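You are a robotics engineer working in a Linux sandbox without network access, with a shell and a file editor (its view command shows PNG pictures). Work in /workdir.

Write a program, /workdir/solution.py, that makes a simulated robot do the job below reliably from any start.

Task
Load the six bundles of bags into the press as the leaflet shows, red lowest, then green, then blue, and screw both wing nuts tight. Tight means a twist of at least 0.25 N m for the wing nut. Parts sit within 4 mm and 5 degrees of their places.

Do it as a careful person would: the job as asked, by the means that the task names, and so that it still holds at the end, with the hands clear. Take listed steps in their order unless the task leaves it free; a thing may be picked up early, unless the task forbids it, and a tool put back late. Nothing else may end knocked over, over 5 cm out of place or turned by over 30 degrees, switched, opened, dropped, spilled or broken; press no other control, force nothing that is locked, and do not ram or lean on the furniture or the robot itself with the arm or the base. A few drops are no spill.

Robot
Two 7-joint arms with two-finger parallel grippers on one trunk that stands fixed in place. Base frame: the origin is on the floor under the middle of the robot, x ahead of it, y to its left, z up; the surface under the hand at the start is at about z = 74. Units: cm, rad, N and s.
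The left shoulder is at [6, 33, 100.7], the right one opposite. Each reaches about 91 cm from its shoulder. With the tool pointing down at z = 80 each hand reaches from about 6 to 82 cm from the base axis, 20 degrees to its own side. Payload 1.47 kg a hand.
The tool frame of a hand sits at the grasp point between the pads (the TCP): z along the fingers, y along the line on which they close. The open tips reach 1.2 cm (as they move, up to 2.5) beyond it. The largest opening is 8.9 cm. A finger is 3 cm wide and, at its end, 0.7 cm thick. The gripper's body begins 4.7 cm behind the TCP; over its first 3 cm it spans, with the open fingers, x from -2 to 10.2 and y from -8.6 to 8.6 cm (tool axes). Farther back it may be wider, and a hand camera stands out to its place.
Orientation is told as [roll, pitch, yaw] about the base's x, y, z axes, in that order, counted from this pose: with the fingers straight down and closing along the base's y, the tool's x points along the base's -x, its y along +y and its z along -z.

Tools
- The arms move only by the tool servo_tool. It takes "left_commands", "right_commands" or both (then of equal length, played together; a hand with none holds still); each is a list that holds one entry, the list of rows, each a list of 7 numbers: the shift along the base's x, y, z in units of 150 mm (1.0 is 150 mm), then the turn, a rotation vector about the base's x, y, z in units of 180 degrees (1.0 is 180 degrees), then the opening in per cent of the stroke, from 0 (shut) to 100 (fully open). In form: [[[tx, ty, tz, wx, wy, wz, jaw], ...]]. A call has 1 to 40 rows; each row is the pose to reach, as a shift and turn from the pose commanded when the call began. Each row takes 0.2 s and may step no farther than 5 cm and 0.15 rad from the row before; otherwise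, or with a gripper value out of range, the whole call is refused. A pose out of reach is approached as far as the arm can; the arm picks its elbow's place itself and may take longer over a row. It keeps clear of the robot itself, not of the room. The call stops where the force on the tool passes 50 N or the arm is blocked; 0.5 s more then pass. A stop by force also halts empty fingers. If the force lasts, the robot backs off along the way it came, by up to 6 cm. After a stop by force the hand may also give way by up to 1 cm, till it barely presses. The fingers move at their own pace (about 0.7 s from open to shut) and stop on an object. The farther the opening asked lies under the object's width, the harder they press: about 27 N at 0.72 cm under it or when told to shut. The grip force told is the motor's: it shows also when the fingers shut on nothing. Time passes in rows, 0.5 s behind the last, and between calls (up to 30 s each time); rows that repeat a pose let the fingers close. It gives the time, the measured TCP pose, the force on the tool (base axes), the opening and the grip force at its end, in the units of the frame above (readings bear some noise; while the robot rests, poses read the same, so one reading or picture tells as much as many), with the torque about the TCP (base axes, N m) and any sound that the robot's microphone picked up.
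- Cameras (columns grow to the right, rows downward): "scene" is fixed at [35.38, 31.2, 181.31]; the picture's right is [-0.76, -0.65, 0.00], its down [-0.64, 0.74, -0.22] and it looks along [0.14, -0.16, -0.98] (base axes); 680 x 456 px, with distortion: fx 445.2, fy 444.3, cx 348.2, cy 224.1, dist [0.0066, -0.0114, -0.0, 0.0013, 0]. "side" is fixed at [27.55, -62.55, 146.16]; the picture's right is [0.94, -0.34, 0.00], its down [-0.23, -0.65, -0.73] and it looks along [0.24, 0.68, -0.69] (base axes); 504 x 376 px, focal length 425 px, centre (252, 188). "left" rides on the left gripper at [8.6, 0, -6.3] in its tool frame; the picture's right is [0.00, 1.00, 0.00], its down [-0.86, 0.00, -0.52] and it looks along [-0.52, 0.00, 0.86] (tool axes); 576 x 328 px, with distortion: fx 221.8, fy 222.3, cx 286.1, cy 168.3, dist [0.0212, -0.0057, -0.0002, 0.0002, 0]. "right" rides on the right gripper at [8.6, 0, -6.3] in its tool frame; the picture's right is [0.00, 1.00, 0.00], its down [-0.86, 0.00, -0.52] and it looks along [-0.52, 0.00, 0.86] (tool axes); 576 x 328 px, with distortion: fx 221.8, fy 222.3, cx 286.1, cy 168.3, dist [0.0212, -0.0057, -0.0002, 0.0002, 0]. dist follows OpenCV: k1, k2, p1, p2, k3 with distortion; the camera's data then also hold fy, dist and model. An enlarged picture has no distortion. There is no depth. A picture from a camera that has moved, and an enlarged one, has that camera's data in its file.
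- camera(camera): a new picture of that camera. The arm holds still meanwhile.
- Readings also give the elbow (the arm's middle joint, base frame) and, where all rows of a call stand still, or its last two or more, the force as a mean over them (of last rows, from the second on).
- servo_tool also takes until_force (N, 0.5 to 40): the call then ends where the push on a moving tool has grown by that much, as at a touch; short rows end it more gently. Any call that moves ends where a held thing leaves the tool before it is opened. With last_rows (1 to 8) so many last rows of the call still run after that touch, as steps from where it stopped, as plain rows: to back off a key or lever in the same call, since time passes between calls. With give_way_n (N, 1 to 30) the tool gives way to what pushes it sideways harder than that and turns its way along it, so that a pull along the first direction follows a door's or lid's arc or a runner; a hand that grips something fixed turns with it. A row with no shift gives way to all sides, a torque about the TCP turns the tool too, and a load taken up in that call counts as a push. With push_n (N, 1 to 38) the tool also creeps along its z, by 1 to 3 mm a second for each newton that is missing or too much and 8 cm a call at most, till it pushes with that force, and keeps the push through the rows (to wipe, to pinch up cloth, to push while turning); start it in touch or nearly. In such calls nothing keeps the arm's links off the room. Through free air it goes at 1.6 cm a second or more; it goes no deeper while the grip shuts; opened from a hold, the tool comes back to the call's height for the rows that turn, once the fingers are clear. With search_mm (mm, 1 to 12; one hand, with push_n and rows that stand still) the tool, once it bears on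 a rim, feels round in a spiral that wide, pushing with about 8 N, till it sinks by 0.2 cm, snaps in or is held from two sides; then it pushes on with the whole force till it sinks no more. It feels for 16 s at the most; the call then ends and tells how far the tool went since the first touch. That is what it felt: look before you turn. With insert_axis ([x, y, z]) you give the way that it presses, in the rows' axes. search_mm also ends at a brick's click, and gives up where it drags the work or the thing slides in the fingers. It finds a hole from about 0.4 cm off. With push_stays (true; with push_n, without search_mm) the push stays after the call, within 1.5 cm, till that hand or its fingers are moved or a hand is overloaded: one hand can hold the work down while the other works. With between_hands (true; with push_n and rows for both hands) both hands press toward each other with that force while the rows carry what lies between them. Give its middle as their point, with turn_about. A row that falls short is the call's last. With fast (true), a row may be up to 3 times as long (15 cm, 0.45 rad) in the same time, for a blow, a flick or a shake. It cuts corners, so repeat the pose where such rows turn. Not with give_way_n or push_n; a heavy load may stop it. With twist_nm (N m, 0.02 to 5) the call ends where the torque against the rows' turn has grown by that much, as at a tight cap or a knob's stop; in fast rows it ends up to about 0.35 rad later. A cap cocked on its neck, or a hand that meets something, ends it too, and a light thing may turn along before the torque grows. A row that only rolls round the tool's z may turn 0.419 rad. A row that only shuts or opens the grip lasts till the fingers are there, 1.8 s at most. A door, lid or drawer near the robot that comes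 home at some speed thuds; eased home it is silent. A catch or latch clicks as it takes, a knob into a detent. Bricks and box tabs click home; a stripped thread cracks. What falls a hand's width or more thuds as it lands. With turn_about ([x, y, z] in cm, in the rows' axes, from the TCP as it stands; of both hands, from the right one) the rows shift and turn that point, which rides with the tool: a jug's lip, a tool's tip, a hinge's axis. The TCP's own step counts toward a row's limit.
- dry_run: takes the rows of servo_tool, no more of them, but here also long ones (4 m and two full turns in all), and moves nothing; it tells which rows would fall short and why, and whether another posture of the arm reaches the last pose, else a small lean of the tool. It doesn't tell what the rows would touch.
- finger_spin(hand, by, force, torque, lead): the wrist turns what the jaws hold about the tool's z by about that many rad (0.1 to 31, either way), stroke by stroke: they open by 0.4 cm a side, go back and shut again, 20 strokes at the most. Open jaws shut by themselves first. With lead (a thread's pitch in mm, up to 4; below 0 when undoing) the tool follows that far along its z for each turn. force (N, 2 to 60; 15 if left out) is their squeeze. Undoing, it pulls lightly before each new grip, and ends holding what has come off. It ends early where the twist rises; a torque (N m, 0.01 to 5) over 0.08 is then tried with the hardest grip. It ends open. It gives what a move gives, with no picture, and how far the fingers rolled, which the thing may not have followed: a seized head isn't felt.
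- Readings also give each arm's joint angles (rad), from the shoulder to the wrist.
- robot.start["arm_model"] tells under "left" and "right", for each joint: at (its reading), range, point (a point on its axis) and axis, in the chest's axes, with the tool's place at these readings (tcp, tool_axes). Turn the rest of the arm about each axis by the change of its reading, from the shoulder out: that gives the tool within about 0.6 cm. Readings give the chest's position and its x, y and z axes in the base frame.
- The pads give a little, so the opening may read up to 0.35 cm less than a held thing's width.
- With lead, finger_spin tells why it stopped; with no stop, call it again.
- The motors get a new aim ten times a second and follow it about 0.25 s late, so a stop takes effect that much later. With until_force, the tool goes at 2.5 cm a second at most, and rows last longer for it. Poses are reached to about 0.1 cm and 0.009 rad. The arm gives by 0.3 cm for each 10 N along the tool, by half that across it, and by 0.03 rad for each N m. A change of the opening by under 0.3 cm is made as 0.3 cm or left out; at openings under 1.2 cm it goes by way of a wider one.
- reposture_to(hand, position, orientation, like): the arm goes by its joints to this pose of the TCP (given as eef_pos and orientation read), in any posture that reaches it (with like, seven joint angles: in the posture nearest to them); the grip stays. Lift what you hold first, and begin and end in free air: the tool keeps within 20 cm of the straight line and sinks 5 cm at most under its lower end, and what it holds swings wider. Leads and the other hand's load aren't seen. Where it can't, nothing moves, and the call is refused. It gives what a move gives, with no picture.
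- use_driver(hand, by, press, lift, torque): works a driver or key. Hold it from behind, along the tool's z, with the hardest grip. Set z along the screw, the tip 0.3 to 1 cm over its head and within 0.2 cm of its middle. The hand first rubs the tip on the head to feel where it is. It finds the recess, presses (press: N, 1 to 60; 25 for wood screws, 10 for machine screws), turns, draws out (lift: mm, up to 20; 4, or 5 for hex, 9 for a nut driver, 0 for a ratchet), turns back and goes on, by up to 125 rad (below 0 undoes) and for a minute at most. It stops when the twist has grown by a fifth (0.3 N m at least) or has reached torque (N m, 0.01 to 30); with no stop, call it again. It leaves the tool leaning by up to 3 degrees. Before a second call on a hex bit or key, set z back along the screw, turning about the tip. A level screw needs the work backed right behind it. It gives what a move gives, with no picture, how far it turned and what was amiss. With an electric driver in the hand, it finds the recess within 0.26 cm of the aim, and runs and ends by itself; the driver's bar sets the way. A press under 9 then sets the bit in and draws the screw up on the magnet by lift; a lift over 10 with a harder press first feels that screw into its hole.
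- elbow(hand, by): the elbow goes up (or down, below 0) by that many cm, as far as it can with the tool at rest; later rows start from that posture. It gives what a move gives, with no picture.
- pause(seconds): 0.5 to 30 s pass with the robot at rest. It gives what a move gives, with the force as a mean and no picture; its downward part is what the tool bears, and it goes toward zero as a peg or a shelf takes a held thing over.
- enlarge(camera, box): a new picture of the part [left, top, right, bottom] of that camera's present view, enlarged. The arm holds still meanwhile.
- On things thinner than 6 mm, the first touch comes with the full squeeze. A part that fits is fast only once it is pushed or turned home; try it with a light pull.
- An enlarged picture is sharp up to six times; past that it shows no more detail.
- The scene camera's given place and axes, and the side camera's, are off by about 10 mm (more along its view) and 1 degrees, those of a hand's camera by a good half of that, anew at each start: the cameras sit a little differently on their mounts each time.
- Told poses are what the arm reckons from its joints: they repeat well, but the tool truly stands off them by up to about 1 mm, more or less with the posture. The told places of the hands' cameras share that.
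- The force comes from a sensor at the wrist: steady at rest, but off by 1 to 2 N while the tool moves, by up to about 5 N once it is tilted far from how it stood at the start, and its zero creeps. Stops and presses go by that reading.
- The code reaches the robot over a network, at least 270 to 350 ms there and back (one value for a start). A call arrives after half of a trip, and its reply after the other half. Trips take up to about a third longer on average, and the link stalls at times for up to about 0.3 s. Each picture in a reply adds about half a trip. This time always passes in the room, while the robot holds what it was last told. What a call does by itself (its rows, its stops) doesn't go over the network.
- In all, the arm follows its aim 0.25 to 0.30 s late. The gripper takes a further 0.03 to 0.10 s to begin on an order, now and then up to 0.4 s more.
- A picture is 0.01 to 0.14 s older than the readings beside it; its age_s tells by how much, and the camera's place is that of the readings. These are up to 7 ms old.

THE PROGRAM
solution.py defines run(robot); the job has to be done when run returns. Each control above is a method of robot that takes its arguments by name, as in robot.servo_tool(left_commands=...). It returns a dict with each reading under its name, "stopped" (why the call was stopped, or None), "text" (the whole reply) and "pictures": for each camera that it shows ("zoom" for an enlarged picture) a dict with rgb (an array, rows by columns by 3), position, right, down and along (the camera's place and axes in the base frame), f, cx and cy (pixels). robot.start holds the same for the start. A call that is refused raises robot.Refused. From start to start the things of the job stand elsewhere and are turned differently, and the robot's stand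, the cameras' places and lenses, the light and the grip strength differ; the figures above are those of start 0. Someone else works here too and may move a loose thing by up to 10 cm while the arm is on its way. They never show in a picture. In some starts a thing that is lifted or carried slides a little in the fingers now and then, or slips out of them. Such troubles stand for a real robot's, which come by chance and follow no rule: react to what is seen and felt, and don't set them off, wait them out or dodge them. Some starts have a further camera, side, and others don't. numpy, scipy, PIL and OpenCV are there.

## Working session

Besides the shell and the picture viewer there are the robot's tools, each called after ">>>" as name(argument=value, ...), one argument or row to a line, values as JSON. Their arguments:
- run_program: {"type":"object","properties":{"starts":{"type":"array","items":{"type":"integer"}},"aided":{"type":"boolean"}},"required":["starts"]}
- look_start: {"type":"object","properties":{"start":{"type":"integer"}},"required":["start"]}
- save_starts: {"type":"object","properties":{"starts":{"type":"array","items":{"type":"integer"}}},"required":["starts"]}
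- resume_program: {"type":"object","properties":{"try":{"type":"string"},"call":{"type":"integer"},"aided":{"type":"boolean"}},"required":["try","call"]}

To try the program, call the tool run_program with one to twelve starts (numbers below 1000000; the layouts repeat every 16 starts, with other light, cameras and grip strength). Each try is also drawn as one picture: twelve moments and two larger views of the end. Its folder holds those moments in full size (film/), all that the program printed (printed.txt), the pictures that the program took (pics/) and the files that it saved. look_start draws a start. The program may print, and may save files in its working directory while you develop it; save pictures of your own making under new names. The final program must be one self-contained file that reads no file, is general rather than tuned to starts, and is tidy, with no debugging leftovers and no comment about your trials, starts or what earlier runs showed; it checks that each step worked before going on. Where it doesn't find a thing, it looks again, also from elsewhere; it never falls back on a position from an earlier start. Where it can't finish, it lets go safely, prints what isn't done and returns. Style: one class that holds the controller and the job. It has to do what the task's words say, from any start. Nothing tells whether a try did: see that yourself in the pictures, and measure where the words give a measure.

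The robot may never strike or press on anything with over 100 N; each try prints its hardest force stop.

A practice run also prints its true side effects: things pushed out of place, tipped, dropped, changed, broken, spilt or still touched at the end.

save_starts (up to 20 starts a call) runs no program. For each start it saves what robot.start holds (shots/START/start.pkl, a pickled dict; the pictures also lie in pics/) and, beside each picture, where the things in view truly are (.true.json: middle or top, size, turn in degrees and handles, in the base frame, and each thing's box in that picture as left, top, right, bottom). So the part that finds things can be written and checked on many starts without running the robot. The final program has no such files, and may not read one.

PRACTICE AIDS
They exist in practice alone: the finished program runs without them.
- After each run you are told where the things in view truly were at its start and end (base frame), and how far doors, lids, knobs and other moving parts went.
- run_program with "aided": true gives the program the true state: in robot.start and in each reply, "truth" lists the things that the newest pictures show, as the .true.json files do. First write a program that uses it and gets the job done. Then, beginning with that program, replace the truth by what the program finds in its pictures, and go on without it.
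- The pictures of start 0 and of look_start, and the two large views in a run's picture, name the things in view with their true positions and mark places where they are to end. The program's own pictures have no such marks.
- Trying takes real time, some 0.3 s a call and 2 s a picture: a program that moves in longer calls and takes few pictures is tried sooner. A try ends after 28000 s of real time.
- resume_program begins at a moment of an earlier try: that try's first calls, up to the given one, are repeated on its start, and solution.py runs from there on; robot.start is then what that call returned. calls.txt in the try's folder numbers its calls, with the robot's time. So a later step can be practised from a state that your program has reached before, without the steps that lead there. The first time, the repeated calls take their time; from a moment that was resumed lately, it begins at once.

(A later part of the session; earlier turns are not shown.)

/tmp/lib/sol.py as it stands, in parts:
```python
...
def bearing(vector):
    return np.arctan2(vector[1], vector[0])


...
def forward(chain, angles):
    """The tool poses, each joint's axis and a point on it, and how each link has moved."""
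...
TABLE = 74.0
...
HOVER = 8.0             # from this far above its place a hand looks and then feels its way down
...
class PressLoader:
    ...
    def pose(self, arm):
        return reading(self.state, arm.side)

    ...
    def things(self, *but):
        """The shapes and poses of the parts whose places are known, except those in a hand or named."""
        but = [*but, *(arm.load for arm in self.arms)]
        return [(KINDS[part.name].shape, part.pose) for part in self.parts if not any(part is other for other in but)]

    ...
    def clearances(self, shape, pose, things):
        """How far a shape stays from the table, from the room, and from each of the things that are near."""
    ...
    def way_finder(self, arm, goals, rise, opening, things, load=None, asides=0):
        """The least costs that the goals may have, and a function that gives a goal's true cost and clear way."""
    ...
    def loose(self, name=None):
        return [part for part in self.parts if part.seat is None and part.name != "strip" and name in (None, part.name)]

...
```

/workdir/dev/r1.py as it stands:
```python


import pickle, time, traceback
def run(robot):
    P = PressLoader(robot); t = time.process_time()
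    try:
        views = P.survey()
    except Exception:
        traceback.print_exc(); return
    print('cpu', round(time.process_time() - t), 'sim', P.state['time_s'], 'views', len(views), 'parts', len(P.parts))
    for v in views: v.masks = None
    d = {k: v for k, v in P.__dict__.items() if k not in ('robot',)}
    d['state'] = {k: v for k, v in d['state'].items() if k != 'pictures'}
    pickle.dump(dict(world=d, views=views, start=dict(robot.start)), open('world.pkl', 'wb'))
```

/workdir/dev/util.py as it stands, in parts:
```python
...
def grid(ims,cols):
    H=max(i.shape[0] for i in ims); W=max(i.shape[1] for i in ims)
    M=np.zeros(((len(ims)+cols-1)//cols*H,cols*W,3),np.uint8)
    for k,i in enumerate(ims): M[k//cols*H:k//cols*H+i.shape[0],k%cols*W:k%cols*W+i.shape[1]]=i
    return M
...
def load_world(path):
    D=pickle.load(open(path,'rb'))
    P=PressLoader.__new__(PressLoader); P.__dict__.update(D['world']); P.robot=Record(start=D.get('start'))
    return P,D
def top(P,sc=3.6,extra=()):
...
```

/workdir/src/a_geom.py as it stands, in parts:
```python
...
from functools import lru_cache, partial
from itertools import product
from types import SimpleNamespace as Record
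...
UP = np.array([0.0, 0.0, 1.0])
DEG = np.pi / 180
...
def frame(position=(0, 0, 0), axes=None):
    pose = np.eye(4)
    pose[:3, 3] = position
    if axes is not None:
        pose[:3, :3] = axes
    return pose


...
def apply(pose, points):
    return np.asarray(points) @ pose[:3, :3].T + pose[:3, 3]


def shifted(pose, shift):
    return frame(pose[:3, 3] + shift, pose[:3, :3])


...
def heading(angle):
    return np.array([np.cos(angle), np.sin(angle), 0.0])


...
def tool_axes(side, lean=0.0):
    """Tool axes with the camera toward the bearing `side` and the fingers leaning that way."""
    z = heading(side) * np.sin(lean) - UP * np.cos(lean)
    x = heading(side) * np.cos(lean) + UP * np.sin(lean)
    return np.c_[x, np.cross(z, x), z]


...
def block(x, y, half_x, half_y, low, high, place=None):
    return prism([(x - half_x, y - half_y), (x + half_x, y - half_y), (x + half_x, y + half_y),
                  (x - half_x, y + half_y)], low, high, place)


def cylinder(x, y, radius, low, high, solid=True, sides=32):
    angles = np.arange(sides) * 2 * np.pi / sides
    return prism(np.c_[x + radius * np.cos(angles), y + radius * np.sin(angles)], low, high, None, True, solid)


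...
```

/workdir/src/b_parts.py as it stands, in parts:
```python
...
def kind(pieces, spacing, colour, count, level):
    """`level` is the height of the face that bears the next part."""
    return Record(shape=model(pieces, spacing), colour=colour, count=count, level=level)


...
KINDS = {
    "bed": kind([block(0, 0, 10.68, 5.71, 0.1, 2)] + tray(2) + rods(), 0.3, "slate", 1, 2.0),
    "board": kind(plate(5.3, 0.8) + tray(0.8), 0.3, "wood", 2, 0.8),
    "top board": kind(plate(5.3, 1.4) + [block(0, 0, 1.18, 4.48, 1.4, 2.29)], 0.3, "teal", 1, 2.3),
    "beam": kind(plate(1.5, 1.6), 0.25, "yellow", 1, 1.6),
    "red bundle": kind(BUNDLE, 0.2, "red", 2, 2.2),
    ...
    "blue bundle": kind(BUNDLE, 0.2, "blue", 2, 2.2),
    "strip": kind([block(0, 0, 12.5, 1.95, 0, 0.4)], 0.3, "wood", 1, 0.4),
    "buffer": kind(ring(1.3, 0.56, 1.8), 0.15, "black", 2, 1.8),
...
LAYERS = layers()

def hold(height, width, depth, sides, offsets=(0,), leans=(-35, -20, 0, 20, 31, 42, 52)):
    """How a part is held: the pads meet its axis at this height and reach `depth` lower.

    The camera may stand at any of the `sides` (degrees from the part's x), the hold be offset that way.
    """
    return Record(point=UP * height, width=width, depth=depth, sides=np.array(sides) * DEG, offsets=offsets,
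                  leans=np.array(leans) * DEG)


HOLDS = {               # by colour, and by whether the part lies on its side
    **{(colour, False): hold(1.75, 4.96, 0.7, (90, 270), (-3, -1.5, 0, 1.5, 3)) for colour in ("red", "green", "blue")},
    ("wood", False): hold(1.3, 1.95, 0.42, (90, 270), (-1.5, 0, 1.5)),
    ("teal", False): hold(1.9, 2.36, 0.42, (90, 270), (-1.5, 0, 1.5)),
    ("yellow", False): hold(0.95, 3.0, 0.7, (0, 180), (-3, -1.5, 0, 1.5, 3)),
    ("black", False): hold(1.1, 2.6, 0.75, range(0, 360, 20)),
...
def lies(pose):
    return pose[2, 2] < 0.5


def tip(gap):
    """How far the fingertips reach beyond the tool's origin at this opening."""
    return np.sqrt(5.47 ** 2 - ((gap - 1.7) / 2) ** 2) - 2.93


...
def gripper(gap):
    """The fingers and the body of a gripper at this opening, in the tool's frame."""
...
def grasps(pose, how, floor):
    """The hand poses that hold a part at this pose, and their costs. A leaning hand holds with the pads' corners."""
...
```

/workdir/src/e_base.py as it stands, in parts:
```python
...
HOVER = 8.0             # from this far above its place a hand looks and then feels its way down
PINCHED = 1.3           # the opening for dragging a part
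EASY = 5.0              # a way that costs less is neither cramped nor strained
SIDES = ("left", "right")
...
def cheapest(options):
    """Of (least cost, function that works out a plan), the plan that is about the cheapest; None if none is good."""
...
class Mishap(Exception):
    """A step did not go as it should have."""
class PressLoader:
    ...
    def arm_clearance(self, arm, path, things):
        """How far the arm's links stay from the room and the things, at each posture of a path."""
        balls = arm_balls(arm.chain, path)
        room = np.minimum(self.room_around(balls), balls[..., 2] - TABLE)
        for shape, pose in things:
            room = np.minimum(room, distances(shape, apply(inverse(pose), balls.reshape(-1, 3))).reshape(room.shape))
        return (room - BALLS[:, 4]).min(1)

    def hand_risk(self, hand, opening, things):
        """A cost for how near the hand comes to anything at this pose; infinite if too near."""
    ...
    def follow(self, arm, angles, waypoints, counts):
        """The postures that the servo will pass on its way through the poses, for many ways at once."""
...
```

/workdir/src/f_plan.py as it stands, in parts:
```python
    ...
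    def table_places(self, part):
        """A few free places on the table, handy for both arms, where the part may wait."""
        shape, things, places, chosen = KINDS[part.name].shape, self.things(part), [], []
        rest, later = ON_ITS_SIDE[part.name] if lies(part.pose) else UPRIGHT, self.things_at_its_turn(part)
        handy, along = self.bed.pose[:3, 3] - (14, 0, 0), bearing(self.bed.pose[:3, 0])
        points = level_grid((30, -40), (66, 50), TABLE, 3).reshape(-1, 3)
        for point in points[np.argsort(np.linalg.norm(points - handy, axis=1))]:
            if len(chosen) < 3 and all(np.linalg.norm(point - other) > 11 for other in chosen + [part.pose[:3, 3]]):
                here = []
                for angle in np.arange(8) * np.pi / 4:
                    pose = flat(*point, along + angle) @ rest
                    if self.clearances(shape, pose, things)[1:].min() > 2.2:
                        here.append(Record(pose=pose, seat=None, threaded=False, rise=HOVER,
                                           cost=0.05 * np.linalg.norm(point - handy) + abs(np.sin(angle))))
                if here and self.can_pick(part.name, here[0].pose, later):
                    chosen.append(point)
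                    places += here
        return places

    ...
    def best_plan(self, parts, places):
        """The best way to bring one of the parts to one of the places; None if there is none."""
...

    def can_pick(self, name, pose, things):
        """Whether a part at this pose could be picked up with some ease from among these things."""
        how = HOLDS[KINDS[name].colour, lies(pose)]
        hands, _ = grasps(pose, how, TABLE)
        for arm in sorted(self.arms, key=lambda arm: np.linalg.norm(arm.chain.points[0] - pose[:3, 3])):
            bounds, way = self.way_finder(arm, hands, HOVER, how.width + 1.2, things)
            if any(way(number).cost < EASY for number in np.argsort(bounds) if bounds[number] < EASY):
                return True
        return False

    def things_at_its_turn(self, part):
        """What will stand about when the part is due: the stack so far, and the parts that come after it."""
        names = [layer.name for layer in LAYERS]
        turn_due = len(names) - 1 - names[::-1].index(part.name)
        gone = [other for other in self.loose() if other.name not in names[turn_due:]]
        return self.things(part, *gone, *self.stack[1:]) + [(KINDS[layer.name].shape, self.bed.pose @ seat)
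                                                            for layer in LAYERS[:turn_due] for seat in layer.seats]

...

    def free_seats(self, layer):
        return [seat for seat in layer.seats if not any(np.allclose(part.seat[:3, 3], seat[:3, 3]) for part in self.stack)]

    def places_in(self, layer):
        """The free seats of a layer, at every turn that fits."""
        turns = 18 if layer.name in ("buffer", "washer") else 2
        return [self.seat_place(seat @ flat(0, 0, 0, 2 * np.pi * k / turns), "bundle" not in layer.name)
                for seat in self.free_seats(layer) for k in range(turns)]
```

```bash
cd /workdir/dev; cat > p2.py <<'E'
from util import *
def diag(P,part,things=None,show=8):
    how=HOLDS[KINDS[part.name].colour,lies(part.pose)]; hands,c=grasps(part.pose,how,TABLE); things=P.things(part) if things is None else things
    G=gripper(round(how.width+1.2,1)); rows=[]
    for arm in P.arms:
        b,way=P.way_finder(arm,hands,HOVER,how.width+1.2,things)
        for n in np.flatnonzero(np.isfinite(b)):
            h=hands[n]; bd=P.clearances(G.body,h,things); fg=P.clearances(G.fingers,h,things)
            rows.append((-min(bd.min(),fg[1:].min()+.4),f"{arm.side} side {np.degrees(bearing(h[:3,0])):.0f} lean {np.degrees(np.arcsin(h[2,0])):.0f} bound {b[n]:.1f} cost {way(n).cost:.1f} body {bd[bd<2.5].round(1)} {bd[1]:.1f} fing {fg[:2].round(1)} {fg[2:].min(initial=9):.1f}"))
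    print(part.name,part.pose[:3,3],np.degrees(bearing(part.pose[:3,0])).round(),len(rows))
    for r in sorted(rows)[:show]: print('   ',r[1])
if __name__=='__main__':
  for st,name,xy in ((1,'green bundle',(75,8)),(0,'nut',(84,-7))):
    P,D=load_world(f'/tmp/world_{st}.pkl')
    part=min(P.loose(name),key=lambda p:np.linalg.norm(p.pose[:2,3]-xy)); diag(P,part)
  ims=[top(load_world(f'/tmp/world_{st}.pkl')[0],4) for st in (0,1,9,7)]; cv2.imwrite('/tmp/a.png',grid(ims,2))
E
python p2.py
```

```text
green bundle [74.774  7.758 74.002] 1.0 28
    left side -89 lean 20 bound 1.2 cost 6.0 body [0.6 1.9] 0.6 fing [1.3 0.3] 0.3
    left side 91 lean -20 bound 1.2 cost 6.0 body [0.6 1.9] 0.6 fing [1.3 0.3] 0.3
    left side -89 lean 20 bound 1.3 cost 6.6 body [0.5 2. ] 0.5 fing [1.3 0.2] 0.3
    left side 91 lean -20 bound 1.3 cost 6.6 body [0.5 2. ] 0.5 fing [1.3 0.2] 0.3
    left side -89 lean 20 bound 1.5 cost 6.8 body [0.5 1.8] 0.5 fing [1.3 0.2] 0.3
    left side 91 lean -20 bound 1.5 cost 6.8 body [0.5 1.8] 0.5 fing [1.3 0.2] 0.3
    left side -89 lean 20 bound 1.8 cost 6.6 body [0.5 1.9] 0.5 fing [1.3 0.2] 0.3
    left side 91 lean -20 bound 1.8 cost 6.6 body [0.5 1.9] 0.5 fing [1.3 0.2] 0.3
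nut [83.885 -7.127 74.949] 62.0 1
    right side -28 lean 52 bound 2.1 cost inf body [-0.5  2.2  0.9  2. ] -0.5 fing [ 0.4 -0.1] 9.0
```

View /tmp/a.png

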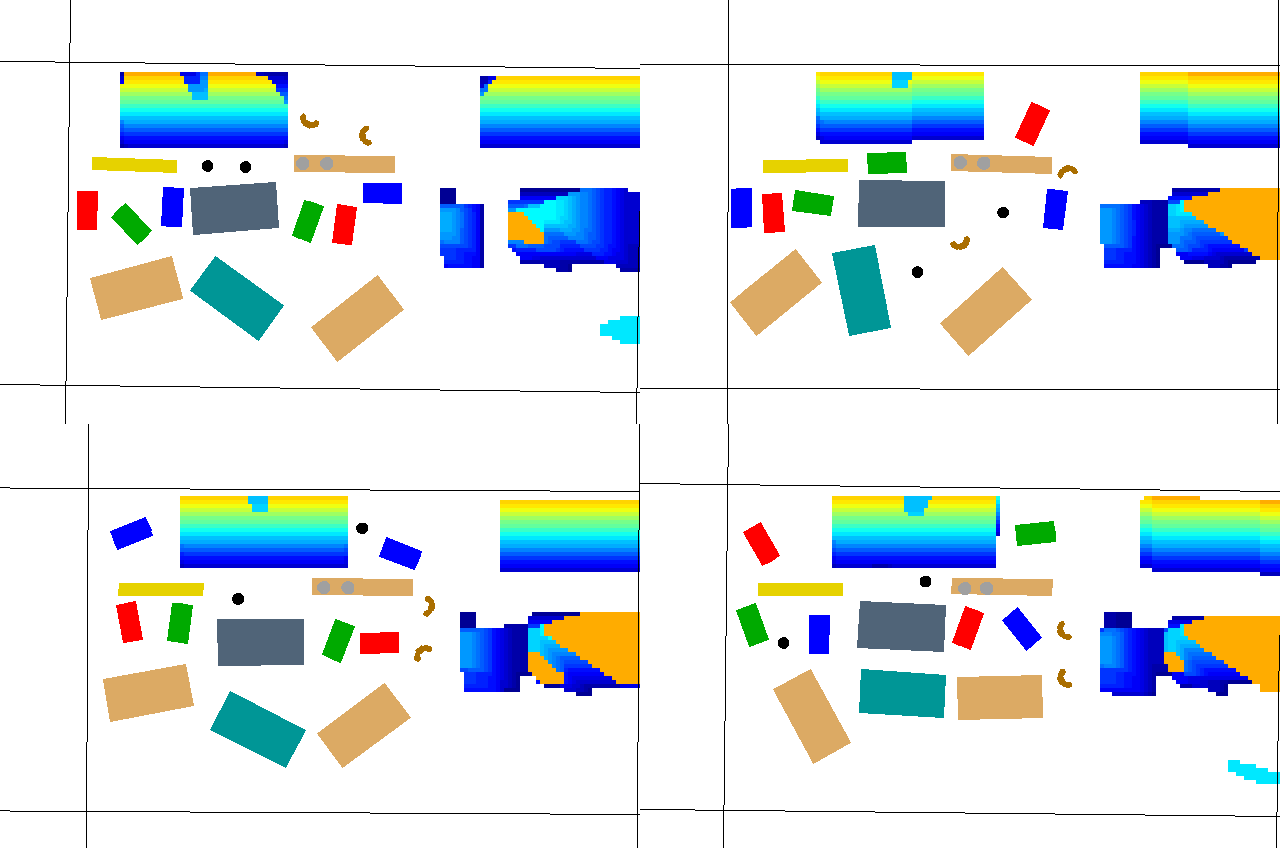

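```bash
cd /workdir && python - <<'E'
p='src/b_parts.py'; s=open(p).read()
s=s.replace('kind([block(0, 0, 12.5, 1.95, 0, 0.4)], 0.3, "wood", 1, 0.4)','kind([block(0, 0, 12.5, 1.95, 0, 0.4)] + [cylinder(x, 0, 0.4, 0.4, 2.6, sides=6) for x in (-10, -4, 4, 10)],\n                  0.3, "wood", 1, 0.4)')
s=s.replace("leans=(-35, -20, 0, 20, 31, 42, 52)","leans=(-35, -20, 0, 20, 31, 40, 47, 53)")
open(p,'w').write(s)

p='src/f_plan.py'; s=open(p).read()
i=s.index('    def can_pick('); j=s.index('    def free_seats(')
s=s[:i]+'''    def pick_cost(self, name, pose, things, limit=np.inf):
        """How hard it would be to pick a part at this pose from among these things; it stops at an easy way."""
        how, best = HOLDS[KINDS[name].colour, lies(pose)], np.inf
        hands, _ = grasps(pose, how, TABLE)
        for arm in sorted(self.arms, key=lambda arm: np.linalg.norm(arm.chain.points[0] - pose[:3, 3])):
            bounds, way = self.way_finder(arm, hands, HOVER, how.width + 1.2, things)
            for number in np.argsort(bounds):
                if bounds[number] < min(best, limit):
                    best = min(best, way(number).cost)
                if best < EASY:
                    return best
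        return best

    def things_when_due(self, part):
        """What will stand about when the part is due: the things beside the press, and the stack so far."""
        names = [layer.name for layer in LAYERS]
        due = len(names) - 1 - names[::-1].index(part.name)
        gone = [other for other in self.loose() if other.name not in names[due:]]
        stack = [(KINDS[layer.name].shape, self.bed.pose @ seat) for layer in LAYERS[:due] for seat in layer.seats]
        return self.things(part, *gone, *self.stack[1:]), stack

    def slides(self, part):
        """Shifts along the table that would let the part be picked up, each with the loose parts in its way."""
        shape, others = KINDS[part.name].shape, [other for other in self.loose() if other is not part]
        fixed = self.things(part, *others)
        home, found = bearing(self.bed.pose[:3, 3] * (0, 1, 0) - part.pose[:3, 3]), []

        def room(things, shift, first):
            steps = np.linspace(0, shift, int(np.linalg.norm(shift)) + 1)
            rooms = [self.clearances(shape, shifted(part.pose, step), things)[first:].min(initial=9) for step in steps]
            return min(rooms) - min(0.6, rooms[0] - 0.1), rooms[-1]

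        for length, angle in [(0, 0), *product((2.5, 5, 8, 12, 16), np.array([0, 1, -1, 2, -2, 3, -3, 4, -4]) * 25 * DEG)]:
            shift = length * heading(home + angle)
            if room(fixed, shift, 1)[0] > 0:
                rooms = [room([(KINDS[other.name].shape, other.pose)], shift, 2) for other in others]
                blockers = [other for other, (under_way, at_end) in zip(others, rooms) if under_way < 0 or at_end < 1.2]
                found.append((length + 15 * len(blockers), shift, blockers))
        for _, shift, blockers in sorted(found, key=lambda each: each[0]):
            if self.pick_cost(part.name, shifted(part.pose, shift), self.things(part, *blockers), EASY) < EASY:
                yield shift, blockers

    def dragging_plan(self, part, shift):
        """How to slide a part with the fingertips pressed on its top; None if there is no way."""
        shape, things = KINDS[part.name].shape, self.things(part)
        top = apply(part.pose, UP * 0.6) + UP * 0.95 if lies(part.pose) else apply(part.pose, UP * shape.size[2])
        hands = np.array([frame(top - tool_axes(side, lean) @ (-1.5 * np.sign(lean), 0, tip(0)), tool_axes(side, lean))
                          for side, lean in product(np.arange(16) * np.pi / 8, np.array([-35, -20, 0, 20, 35, 45, 53]) * DEG)])

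        def work_out(arm, way, number):
            press = way(number)
            if press.cost == np.inf:
                return press
            end = shifted(press.goal, shift)
            waypoints = [pose[None] for pose in (press.goal, end, shifted(end, UP * HOVER), press.high)]
            (path,), (cost,) = self.follow(arm, press.path[-1:], waypoints, (6, 3, 5))
            cost += press.cost + max(self.hand_risk(hand, 0, things) for hand in forward(arm.chain, path)[0])
            return Record(arm=arm, part=part, press=press, shift=shift,
                          cost=cost if self.arm_clearance(arm, path, things).min() > 1.2 else np.inf)

        options = []
        for arm in self.arms:
            bounds, way = self.way_finder(arm, hands, HOVER, 0, things)
            options += [(bound, partial(work_out, arm, way, number)) for number, bound in enumerate(bounds)]
        return cheapest(options)

    def make_way(self, part, waiting=()):
        """Set the part aside, slide it, or do so with a part that is in its way. Tells whether anything was done."""
        effort = self.pick_cost(part.name, part.pose, self.things(part))
        plan = self.best_plan([part], self.table_places(part)) if effort < np.inf else None
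        for shift, blockers in islice(self.slides(part), 0 if plan and effort < EASY else 4):
            if blockers:
                if len(waiting) < 2 and not any(blockers[0] is other for other in waiting) and self.make_way(
                        blockers[0], (*waiting, part)):
                    return True
            elif shift.any() and (drag := self.dragging_plan(part, shift)):
                self.drag(drag)
                return True
        if plan:
            self.carry(plan)
        return bool(plan)

'''+s[j:]
s=s.replace("if here and self.can_pick(part.name, here[0].pose, later):","if here and self.pick_cost(part.name, here[0].pose, later, EASY) < EASY:")
s=s.replace("self.things_at_its_turn(part)","sum(self.things_when_due(part), [])")
s+='''
    def clear_around_press(self):
        """Set aside the parts that the growing stack would put out of reach."""
        for part in self.loose():
            for _ in range(3):
                others, stack = self.things_when_due(part)
                if np.linalg.norm((part.pose - self.bed.pose)[:2, 3]) > 28:
                    break
                effort = self.pick_cost(part.name, part.pose, others + stack)
                if effort < EASY or effort <= self.pick_cost(part.name, part.pose, others) + 0.5 or not self.make_way(part):
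                    break

    def bring(self, parts, places):
        """Carry one of the parts to one of the places, or else do something that makes this easier."""
        plan = self.best_plan(parts, places)
        if (plan and plan.cost < 2 * EASY) or not any(self.make_way(part) for part in ([plan.part] if plan else parts)):
            if not plan:
                raise Mishap(f"there is no way to fetch a {parts[0].name}")
            self.carry(plan)
'''
open(p,'w').write(s)
p='src/e_base.py'; s=open(p).read()
s=s.replace('''PINCHED = 1.3           # the opening for dragging a part
''','')
open(p,'w').write(s)
p='src/a_geom.py'; s=open(p).read()
s=s.replace("from itertools import product","from itertools import islice, product")
open(p,'w').write(s)
E
dev/build.sh dev/r1.py; cd dev; cat > p1.py <<'E'
from util import *
def desc(pl):
    h=pl.pick.goal; lean=np.degrees(np.arcsin(h[2,0]))
    return f"{pl.arm.side[0]}{pl.cost:.1f}/{lean:.0f}"
def short(p): return f'{p.name[:3]}({p.pose[0,3]:.0f},{p.pose[1,3]:.0f})'
def dry(P,out):
    def carry(pl):
        s=short(pl.part); pl.part.pose,pl.part.seat=pl.place.pose,pl.place.seat
        if pl.part.seat is None: out.append(f'[move {s} {desc(pl)}->{short(pl.part)}]')
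        else: P.stack.append(pl.part); out.append(pl.part.name[:3]+' '+desc(pl))
    def drag(pl):
        s=short(pl.part); pl.part.pose=shifted(pl.part.pose,pl.shift); out.append(f'[drag {s} {pl.cost:.1f}->{short(pl.part)}]')
    P.carry,P.drag=carry,drag
if __name__=='__main__':
  for st in sys.argv[1:]:
    P,D=load_world(f'/tmp/world_{st}.pkl'); out=[]; t0=time.time(); dry(P,out)
    P.clear_around_press(); out.append(f'{time.time()-t0:.0f}s')
    for layer in LAYERS[:-1]:
      n=0
      while P.free_seats(layer):
        try:
            n+=1
            if n>7: raise Mishap('loop')
            P.bring(P.loose(layer.name),P.places_in(layer))
        except Mishap as e:
            part=P.loose(layer.name)[0]; out.append(f'**STUCK {short(part)} {e}**'); pc=P.places_in(layer)[0]; part.pose,part.seat=pc.pose,pc.seat; P.stack.append(part)
    print(st,f'{time.time()-t0:.0f}s',' '.join(out),flush=True)
    pickle.dump(dict(world={k:v for k,v in P.__dict__.items() if k not in('robot','carry','drag')},start=D['start']),open(f'/tmp/stacked_{st}.pkl','wb'))
E
export OMP_NUM_THREADS=1 OPENBLAS_NUM_THREADS=1; (timeout 1500 python p1.py 0 9 3 2 4 5 6 8 > /tmp/o1 2>&1 & timeout 1500 python p1.py 1 7 14 10 11 12 13 > /tmp/o2 2>&1 &) ; sleep 1
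```

```text
1271 solution.py
```

```bash
cd /workdir; cat /tmp/o1 | tail -120; echo ------; cat /tmp/o2 | tail -120; ps aux | grep p1.py | head; wc -l src/*.py
```

```text
------
1 81s [move gre(75,8) l7.3/-20->gre(39,2)] 9s red r2.6/-35 red l5.2/-20 boa l0.4/0 gre r2.5/-35 gre l4.7/-20 boa r0.7/31 blu r3.3/20 [drag blu(64,44) 0.3->blu(59,37)] blu l4.1/-20 top l0.3/20 bea l1.5/20 buf l1.6/0 buf r1.7/20 was r0.8/20 was r1.4/31
agent     4488  0.0  0.0   7696  3200 ?        S    21:50   0:00 timeout 1500 python p1.py 0 9 3 2 4 5 6 8
agent     4489  0.0  0.0   7696  3228 ?        S    21:50   0:00 timeout 1500 python p1.py 1 7 14 10 11 12 13
agent     4513  0.0  0.0   4320  2688 ?        S    21:52   0:00 grep p1.py
  272 src/a_geom.py
  135 src/b_parts.py
   93 src/c_arm.py
  188 src/d_see.py
  381 src/e_base.py
  188 src/f_plan.py
 1257 total
```

```bash
cd /workdir; cat src/a_geom.py src/b_parts.py
```

```text
"""Load the bag press as its leaflet shows and screw both wing nuts tight.

Every part has a small solid model. The hand cameras, calibrated on the press bed, find the parts by
colour and measure them by fitting the models' edges, on the table and again in the fingers. Grasps
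and arm postures are chosen against a model of the room, and every contact is made under a force limit.
Units: cm, rad, N, N m. Poses are 4 x 4 matrices in the base frame.
"""
from functools import lru_cache, partial
from itertools import islice, product
from types import SimpleNamespace as Record

import cv2
import numpy as np
from scipy import ndimage
from scipy.optimize import least_squares
from scipy.spatial.transform import Rotation

UP = np.array([0.0, 0.0, 1.0])
DEG = np.pi / 180


# ---------------------------------------------------------------- poses

def frame(position=(0, 0, 0), axes=None):
    pose = np.eye(4)
    pose[:3, 3] = position
    if axes is not None:
        pose[:3, :3] = axes
    return pose


def turn(vector):
    return cv2.Rodrigues(np.asarray(vector, float))[0]


def turn_of(axes):
    return Rotation.from_matrix(axes).as_rotvec()


def flat(x, y, z, yaw=0.0):
    return frame((x, y, z), turn(UP * yaw))


def inverse(pose):
    return frame(-pose[:3, :3].T @ pose[:3, 3], pose[:3, :3].T)


def apply(pose, points):
    return np.asarray(points) @ pose[:3, :3].T + pose[:3, 3]


def shifted(pose, shift):
    return frame(pose[:3, 3] + shift, pose[:3, :3])


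def turned(pose, vector, pivot):
    axes = turn(vector)
    return frame(pivot + axes @ (pose[:3, 3] - pivot), axes @ pose[:3, :3])


def between(a, b, share):
    return frame(a[:3, 3] + share * (b[:3, 3] - a[:3, 3]),
                 turn(share * turn_of(b[:3, :3] @ a[:3, :3].T)) @ a[:3, :3])


def bearing(vector):
    return np.arctan2(vector[1], vector[0])


def heading(angle):
    return np.array([np.cos(angle), np.sin(angle), 0.0])


def wrap(angle, period=2 * np.pi):
    return (angle + period / 2) % period - period / 2


def tool_axes(side, lean=0.0):
    """Tool axes with the camera toward the bearing `side` and the fingers leaning that way."""
    z = heading(side) * np.sin(lean) - UP * np.cos(lean)
    x = heading(side) * np.cos(lean) + UP * np.sin(lean)
    return np.c_[x, np.cross(z, x), z]


# ---------------------------------------------------------------- solid models

def prism(outline, low, high, place=None, smooth=False, solid=True):
    """A convex outline (counter-clockwise) drawn out along z; if not solid, just the rims of a hole."""
    a = np.array(outline, float)
    b, count = np.roll(a, -1, 0), len(a)
    side = np.c_[(b - a)[:, 1], (a - b)[:, 0], np.zeros(count)]
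    side /= np.linalg.norm(side, axis=1)[:, None]
    up = np.tile(UP, (count, 1))
    a0, a1, b0, b1 = (np.c_[ring, np.full(count, z)] for ring in (a, b) for z in (low, high))
    piece = Record(start=np.r_[a1, a0, a0], end=np.r_[b1, b0, a1], face1=np.r_[up, -up, side],
                   face2=np.r_[side, side, np.roll(side, 1, 0)] if solid else np.r_[up, -up, side],
                   sharp=np.r_[np.ones(2 * count, bool), np.full(count, not smooth)], solid=solid,
                   normals=np.r_[side, [UP, -UP]], anchors=np.r_[a0, a1[:1], a0[:1]])
    if place is not None:
        for name in ("start", "end", "anchors"):
            setattr(piece, name, apply(place, getattr(piece, name)))
        for name in ("face1", "face2", "normals"):
            setattr(piece, name, getattr(piece, name) @ place[:3, :3].T)
    return piece


def block(x, y, half_x, half_y, low, high, place=None):
    return prism([(x - half_x, y - half_y), (x + half_x, y - half_y), (x + half_x, y + half_y),
                  (x - half_x, y + half_y)], low, high, place)


def cylinder(x, y, radius, low, high, solid=True, sides=32):
    angles = np.arange(sides) * 2 * np.pi / sides
    return prism(np.c_[x + radius * np.cos(angles), y + radius * np.sin(angles)], low, high, None, True, solid)


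def model(pieces, spacing):
    """Points along all edges, and the bounding planes of all solid pieces."""
    def joined(name):
        return np.concatenate([getattr(piece, name) for piece in pieces])

    start, span = joined("start"), joined("end") - joined("start")
    length = np.linalg.norm(span, axis=1)
    counts = np.maximum(1, np.round(length / spacing).astype(int))
    edge = np.repeat(np.arange(len(start)), counts)
    share = np.concatenate([(np.arange(count) + 0.5) / count for count in counts])
    solids = [piece for piece in pieces if piece.solid]
    return Record(points=start[edge] + span[edge] * share[:, None], tangents=(span / length[:, None])[edge],
                  face1=joined("face1")[edge], face2=joined("face2")[edge], sharp=joined("sharp")[edge],
                  hulls=[piece.start for piece in solids], middle=(start.min(0) + start.max(0)) / 2,
                  size=np.ptp(start, axis=0), radius=np.linalg.norm(np.ptp(start, axis=0)) / 2,
                  normals=np.concatenate([piece.normals for piece in solids]),
                  offsets=np.concatenate([(piece.normals * piece.anchors).sum(1) for piece in solids]),
                  firsts=np.cumsum([0] + [len(piece.normals) for piece in solids[:-1]]))


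def distances(shape, points):
    """How far each point is outside the shape, at least; negative inside."""
    return np.maximum.reduceat(points @ shape.normals.T - shape.offsets, shape.firsts, axis=1).min(1)


def near_box(shape, points, margin):
    return (np.abs(points - shape.middle) < shape.size / 2 + margin).all(-1)


def hidden(shape, points, eye):
    """Which of the points the shape hides from the eye."""
    rate = (eye - points) @ shape.normals.T
    rate[np.abs(rate) < 1e-9] = 1e-9
    crossing = (shape.offsets - 0.015 - points @ shape.normals.T) / rate
    enter = np.maximum.reduceat(np.where(rate < 0, crossing, 0), shape.firsts, axis=1)
    leave = np.minimum.reduceat(np.where(rate > 0, crossing, 1), shape.firsts, axis=1)
    return (np.maximum(enter, 0) < np.minimum(leave, 1)).any(1)


# ---------------------------------------------------------------- measuring in pictures

def project(view, points):
    local = apply(inverse(view.pose), points)
    return local[..., :2] / np.maximum(local[..., 2:], 1e-3) * view.focal + view.centre


def in_sight(view, points, blockers):
    """Which points lie within the picture and behind none of the (shape, pose) blockers."""
    pixels = project(view, points)
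    seen = ((pixels > 3) & (pixels < np.array(view.rgb.shape[1::-1]) - 4)).all(1)
    for shape, pose in blockers:
        back = inverse(pose)
        seen[seen] = ~hidden(shape, apply(back, points[seen]), apply(back, view.pose[:3, 3]))
    return seen


def outline_in_view(view, shape, pose, axes, blockers):
    """The visible edge points, and how they move across their edges with the part's pose."""
    sight = apply(inverse(pose), view.pose[:3, 3]) - shape.points
    front1, front2 = (sight * shape.face1).sum(1) > 0, (sight * shape.face2).sum(1) > 0
    chosen = np.flatnonzero(np.where(shape.sharp, front1 | front2, front1 ^ front2))
    chosen = chosen[in_sight(view, apply(pose, shape.points[chosen]), [(shape, pose), *view.blockers, *blockers])]
    world = apply(pose, shape.points[chosen])
    pixels = project(view, world)
    along = project(view, world + 0.02 * shape.tangents[chosen] @ pose[:3, :3].T) - pixels
    along /= np.linalg.norm(along, axis=1)[:, None] + 1e-12
    across = np.c_[-along[:, 1], along[:, 0]]
    local = apply(inverse(view.pose), world)
    gain = across * view.focal / local[:, 2:]
    gain = np.c_[gain, -(gain * local[:, :2]).sum(1) / local[:, 2]]
    pull = gain @ view.pose[:3, :3].T
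    slopes = np.c_[pull @ axes, np.cross(world - apply(pose, shape.middle), pull) @ axes]
    return Record(view=view, pixels=pixels, along=along, across=across, slopes=slopes)


def edge_profiles(outline, stride, reach):
    """Colour contrast across each edge point, at 2 * reach + 1 places that lie `stride` pixels apart."""
    image = cv2.GaussianBlur(outline.view.rgb.astype(np.float32), (0, 0), max(0.8, 0.7 * stride))
    steps = np.arange(-reach - 1, reach + 2)[:, None] * stride
    colours = 0
    for side in (-1.5, 0, 1.5):
        at = (outline.pixels + side * outline.along)[:, None] + outline.across[:, None] * steps
        colours = colours + cv2.remap(image, at.astype(np.float32), None, cv2.INTER_CUBIC,
                                      borderMode=cv2.BORDER_REPLICATE) / 3
    contrast = np.linalg.norm(colours[:, 2:] - colours[:, :-2], axis=2) / min(1.0, stride)
    peaks = contrast == ndimage.maximum_filter1d(contrast, 3, axis=1)
    peaks[:, [0, -1]] = False
    return contrast, np.where(peaks & (contrast > 6), contrast / (contrast + 20), 0)


def search_edges(outlines, spread):
    """The step, within the spread, that lays most of the model's edges on edges of the pictures."""
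    reach, tables, slopes = 40, [], []
    for outline in outlines:
        stride = max(0.7, 2.2 * np.median(np.linalg.norm(outline.slopes * spread, axis=1)) / reach)
        tables.append(edge_profiles(outline, stride, reach)[1])
        slopes.append(outline.slopes * spread / stride)
    random = np.random.default_rng(0)
    some = random.permutation(sum(map(len, tables)))[:700]
    table, slopes = np.concatenate(tables)[some], np.concatenate(slopes)[some].astype(np.float32)
    steps = random.normal(0, 0.8, (3000, len(spread)))
    steps[0] = 0
    scale = np.median(np.linalg.norm(slopes, axis=1)) + 1e-6
    for width in (4, 3, 2, 1.5, 1.2, 1):
        bell = -0.5 * (np.arange(-10, 11) / width) ** 2
        soft = np.exp(ndimage.grey_dilation(np.log(table + 1e-6), structure=bell[None]))
        soft[:, 0] = soft[:, -1] = soft.mean(1)
        places = np.clip(np.rint(steps.astype(np.float32) @ slopes.T).astype(int) + reach, 0, 2 * reach)
        scores = soft[np.arange(len(soft)), places].mean(1) - 0.003 * (steps ** 2).sum(1)
        best = steps[np.argsort(-scores)[:60]]
        steps = np.r_[best, np.repeat(best, 25, 0) + random.normal(0, 0.7 * width / scale, (1500, len(spread)))]
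    return best[0] * spread


def settle_edges(outlines, spread, so_far, width):
    """A robust least-squares step onto the nearest edges, and the share of points that then lie on one."""
    misses, weights, slopes = [], [], []
    for outline in outlines:
        grain = max(1.0, outline.view.focal[0] / 600)
        reach, rows = int(2 * width * grain) + 2, np.arange(len(outline.pixels))
        contrast, peaks = edge_profiles(outline, 0.5, reach)
        liking = peaks * np.exp(-0.5 * (np.arange(-reach, reach + 1) / (0.6 * reach)) ** 2)
        at = np.clip(liking.argmax(1), 1, 2 * reach - 1)
        before, here, after = (contrast[rows, at + k] for k in (-1, 0, 1))
        fraction = np.clip(0.5 * (before - after) / np.minimum(before - 2 * here + after, -1e-6), -0.5, 0.5)
        misses.append(0.5 * (at - reach + fraction) / grain)
        weights.append(peaks[rows, at])
        slopes.append(outline.slopes * spread / grain)
    miss, weight, slope = map(np.concatenate, (misses, weights, slopes))
    step = np.zeros(len(spread))
    for _ in range(6):
        trust = weight / (1 + ((miss - slope @ step) / (0.5 * width)) ** 2) ** 2
        step = np.linalg.solve(slope.T @ (slope * trust[:, None]) + np.eye(len(spread)),
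                               slope.T @ (trust * miss) - so_far / spread)
    return step * spread, np.mean((np.abs(miss - slope @ step) < 1.2) & (weight > 0))


def fit(views, shape, pose, spread, axes=np.eye(3), blockers=(), searches=(1, 0.3)):
    """Fit a part's pose to the edges in the views. Its support is the share of its edges that are found.

    The spread tells how far off the three shifts and three turns, along `axes`, may be.
    """
    spread, so_far, support, points = np.array(spread, float), np.zeros(6), 0.0, 0
    for share, width in [(share, None) for share in searches] + [(None, width) for width in (3, 2, 1.5)]:
        outlines = [outline_in_view(view, shape, pose, axes, blockers) for view in views]
        outlines = [outline for outline in outlines if len(outline.pixels) > 10]
        points = sum(len(outline.pixels) for outline in outlines)
        if not outlines:
            return Record(pose=pose, support=0.0, points=0)
        if share:
            step = search_edges(outlines, spread * share)
        else:
            step, support = settle_edges(outlines, spread, so_far, width)
        so_far += step
        pose = shifted(turned(pose, axes @ step[3:], apply(pose, shape.middle)), axes @ step[:3])
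    return Record(pose=pose, support=support, points=points)


# ---------------------------------------------------------------- the parts and the gripper

ROD = 8.8               # from the middle of the bed to each rod
ROD_TOP = 18.2
NOSE = 0.21             # length of a rod's thin end
POCKET = 3.65           # from the middle of a tray to the middle of each bundle
PEG = 1.8               # how high the pegs on the strip hold the washers
WING = [(0.8, 0.25), (1.58, 0.42), (2.46, 1.42), (2.37, 2.14), (2.14, 2.42), (1.43, 2.33), (0.8, 1.2)]
ALONG_Y = frame(axes=turn([np.pi / 2, 0, 0]))                   # outlines in x and z
ALONG_X = frame(axes=[[0, 0, 1], [1, 0, 0], [0, 1, 0]])         # outlines in y and z
OPEN = 8.88
UPRIGHT = np.eye(4)
ON_ITS_SIDE = {"nut": frame((0, 1.2, 0.95)) @ ALONG_Y, "buffer": frame((0, 0.9, 1.3)) @ ALONG_Y}


def tray(floor):
    """The rib and the fences that hold two bundles."""
    pieces = [block(0, 0, 0.975, 5.18, floor, floor + 0.87)]
    for sign in (-1, 1):
        pieces += [block(sign * 6.43, 0, 0.14, 5.19, floor, floor + 0.35),
                   block(0, sign * 5.05, 6.29, 0.14, floor, floor + 0.35)]
    return pieces


def plate(half_width, height):
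    return [block(0, 0, 10.5, half_width, 0, height)] + [cylinder(x, 0, 0.6, 0, height, False) for x in (-ROD, ROD)]


def ring(radius, bore, height):
    return [cylinder(0, 0, radius, 0, height, sides=48), cylinder(0, 0, bore, 0, height, False)]


def rods():
    return [cylinder(x, 0, radius, low, high, sides=16) for x in (-ROD, ROD)
            for radius, low, high in ((0.5, 2, 13.27), (0.5, 13.27, ROD_TOP - NOSE), (0.405, ROD_TOP - NOSE, ROD_TOP))]


def kind(pieces, spacing, colour, count, level):
    """`level` is the height of the face that bears the next part."""
    return Record(shape=model(pieces, spacing), colour=colour, count=count, level=level)


BUNDLE = [block(0, 0, 2.48, 4.75, 0, 2.2), block(0, 0, 1.25, 4.755, 0, 2.205)]
KINDS = {
    "bed": kind([block(0, 0, 10.68, 5.71, 0.1, 2)] + tray(2) + rods(), 0.3, "slate", 1, 2.0),
    "board": kind(plate(5.3, 0.8) + tray(0.8), 0.3, "wood", 2, 0.8),
    "top board": kind(plate(5.3, 1.4) + [block(0, 0, 1.18, 4.48, 1.4, 2.29)], 0.3, "teal", 1, 2.3),
    "beam": kind(plate(1.5, 1.6), 0.25, "yellow", 1, 1.6),
    "red bundle": kind(BUNDLE, 0.2, "red", 2, 2.2),
    "green bundle": kind(BUNDLE, 0.2, "green", 2, 2.2),
    "blue bundle": kind(BUNDLE, 0.2, "blue", 2, 2.2),
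    "strip": kind([block(0, 0, 12.5, 1.95, 0, 0.4)] + [cylinder(x, 0, 0.4, 0.4, 2.6, sides=6) for x in (-10, -4, 4, 10)],
                  0.3, "wood", 1, 0.4),
    "buffer": kind(ring(1.3, 0.56, 1.8), 0.15, "black", 2, 1.8),
    "washer": kind(ring(1.5, 0.55, 0.3), 0.15, "white", 2, 0.3),
    "nut": kind(ring(0.95, 0.535, 1.2) + [prism(WING, -0.19, 0.19, flat(0, 0, 0, yaw) @ ALONG_Y) for yaw in (0, np.pi)],
                0.12, "brass", 2, 1.2),
}


def layers():
    """The press from the bed up: each layer's kind of part and its seats in the bed's frame."""
    level, found = KINDS["bed"].level, []
    for name, spacing in (("red bundle", POCKET), ("board", 0), ("green bundle", POCKET), ("board", 0), ("blue bundle", POCKET),
                          ("top board", 0), ("beam", 0), ("buffer", ROD), ("washer", ROD), ("nut", ROD)):
        found.append(Record(name=name, seats=[flat(x, 0, level) for x in sorted({-spacing, spacing})]))
        level += KINDS[name].level
    return found


LAYERS = layers()


def hold(height, width, depth, sides, offsets=(0,), leans=(-35, -20, 0, 20, 31, 40, 47, 53)):
    """How a part is held: the pads meet its axis at this height and reach `depth` lower.

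    The camera may stand at any of the `sides` (degrees from the part's x), the hold be offset that way.
    """
    return Record(point=UP * height, width=width, depth=depth, sides=np.array(sides) * DEG, offsets=offsets,
                  leans=np.array(leans) * DEG)


HOLDS = {               # by colour, and by whether the part lies on its side
    **{(colour, False): hold(1.75, 4.96, 0.7, (90, 270), (-3, -1.5, 0, 1.5, 3)) for colour in ("red", "green", "blue")},
    ("wood", False): hold(1.3, 1.95, 0.42, (90, 270), (-1.5, 0, 1.5)),
    ("teal", False): hold(1.9, 2.36, 0.42, (90, 270), (-1.5, 0, 1.5)),
    ("yellow", False): hold(0.95, 3.0, 0.7, (0, 180), (-3, -1.5, 0, 1.5, 3)),
    ("black", False): hold(1.1, 2.6, 0.75, range(0, 360, 20)),
    ("black", True): hold(1.0, 2.6, 0.9, (90, 270), (-0.5, 0, 0.5)),
    ("white", False): hold(0.15, 3.0, 0.55, range(0, 360, 20)),
    ("brass", False): hold(0.7, 1.9, 0.45, (0, 180), leans=(0,)),
    ("brass", True): hold(1.42, 4.92, 0.7, (90, 270), (-0.5, 0, 0.5)),
}


def lies(pose):
    return pose[2, 2] < 0.5


def tip(gap):
    """How far the fingertips reach beyond the tool's origin at this opening."""
    return np.sqrt(5.47 ** 2 - ((gap - 1.7) / 2) ** 2) - 2.93


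@lru_cache
def gripper(gap):
    """The fingers and the body of a gripper at this opening, in the tool's frame."""
    end, inner = tip(gap), gap / 2
    knuckle = np.interp(gap, (0, 2, 5.5, OPEN), (5.1, 6.05, 7.35, 8.55))
    height = np.interp(gap, (0, 2, 5.5, OPEN), (-3.9, -4.1, -5.15, -6.75))
    links = [(1, -8), (4.5, -9), (knuckle, height - 1.2), (knuckle, height), (inner + 1.4, end - 3.8), (inner, end - 4.2)]
    fingers, linkage = [], []
    for side in (np.eye(4), flat(0, 0, 0, np.pi)):
        fingers += [block(0, inner + 0.35, 1.5, 0.35, end - 4.2, end, side),
                    block(0, inner + 1.05, 0.8, 0.35, end - 4.2, end - 0.8, side)]
        linkage.append(prism(links, -1.4, 1.4, side @ ALONG_X))
    body = [prism([(-3.7, -15), (3.7, -15), (2.2, -4.7), (-2.2, -4.7)], -5, 5, ALONG_Y),
            prism([(3.6, -13.2), (10.9, -8.8), (9.5, -6.4), (7.3, -7.8), (3.6, -11.8)], -1.3, 1.3, ALONG_Y),
            block(-4.4, 0, 1.2, 1.6, -12.1, -8.1)]
    return Record(fingers=model(fingers, 0.4), body=model(body + linkage, 0.8), in_view=model(fingers + linkage, 5))


def grasps(pose, how, floor):
    """The hand poses that hold a part at this pose, and their costs. A leaning hand holds with the pads' corners."""
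    point, hands, costs = apply(pose, how.point), [], []
    depth = min(how.depth, point[2] - floor - 0.06)
    for side, lean, offset in product(how.sides + bearing(pose[:3, 0]), how.leans, how.offsets):
        slope, axes = abs(np.sin(lean)), tool_axes(side, lean)
        from_edge = min(1.5, 0.45 * depth / max(slope, 1e-6))
        contact = (np.sign(lean) * (from_edge - 1.5), 0, tip(how.width) - (depth - from_edge * slope) / np.cos(lean))
        hands.append(frame(point + offset * heading(side) - axes @ contact, axes))
        costs.append(1.5 * lean ** 2 + 0.15 * abs(offset))
    return np.array(hands), np.array(costs)
```

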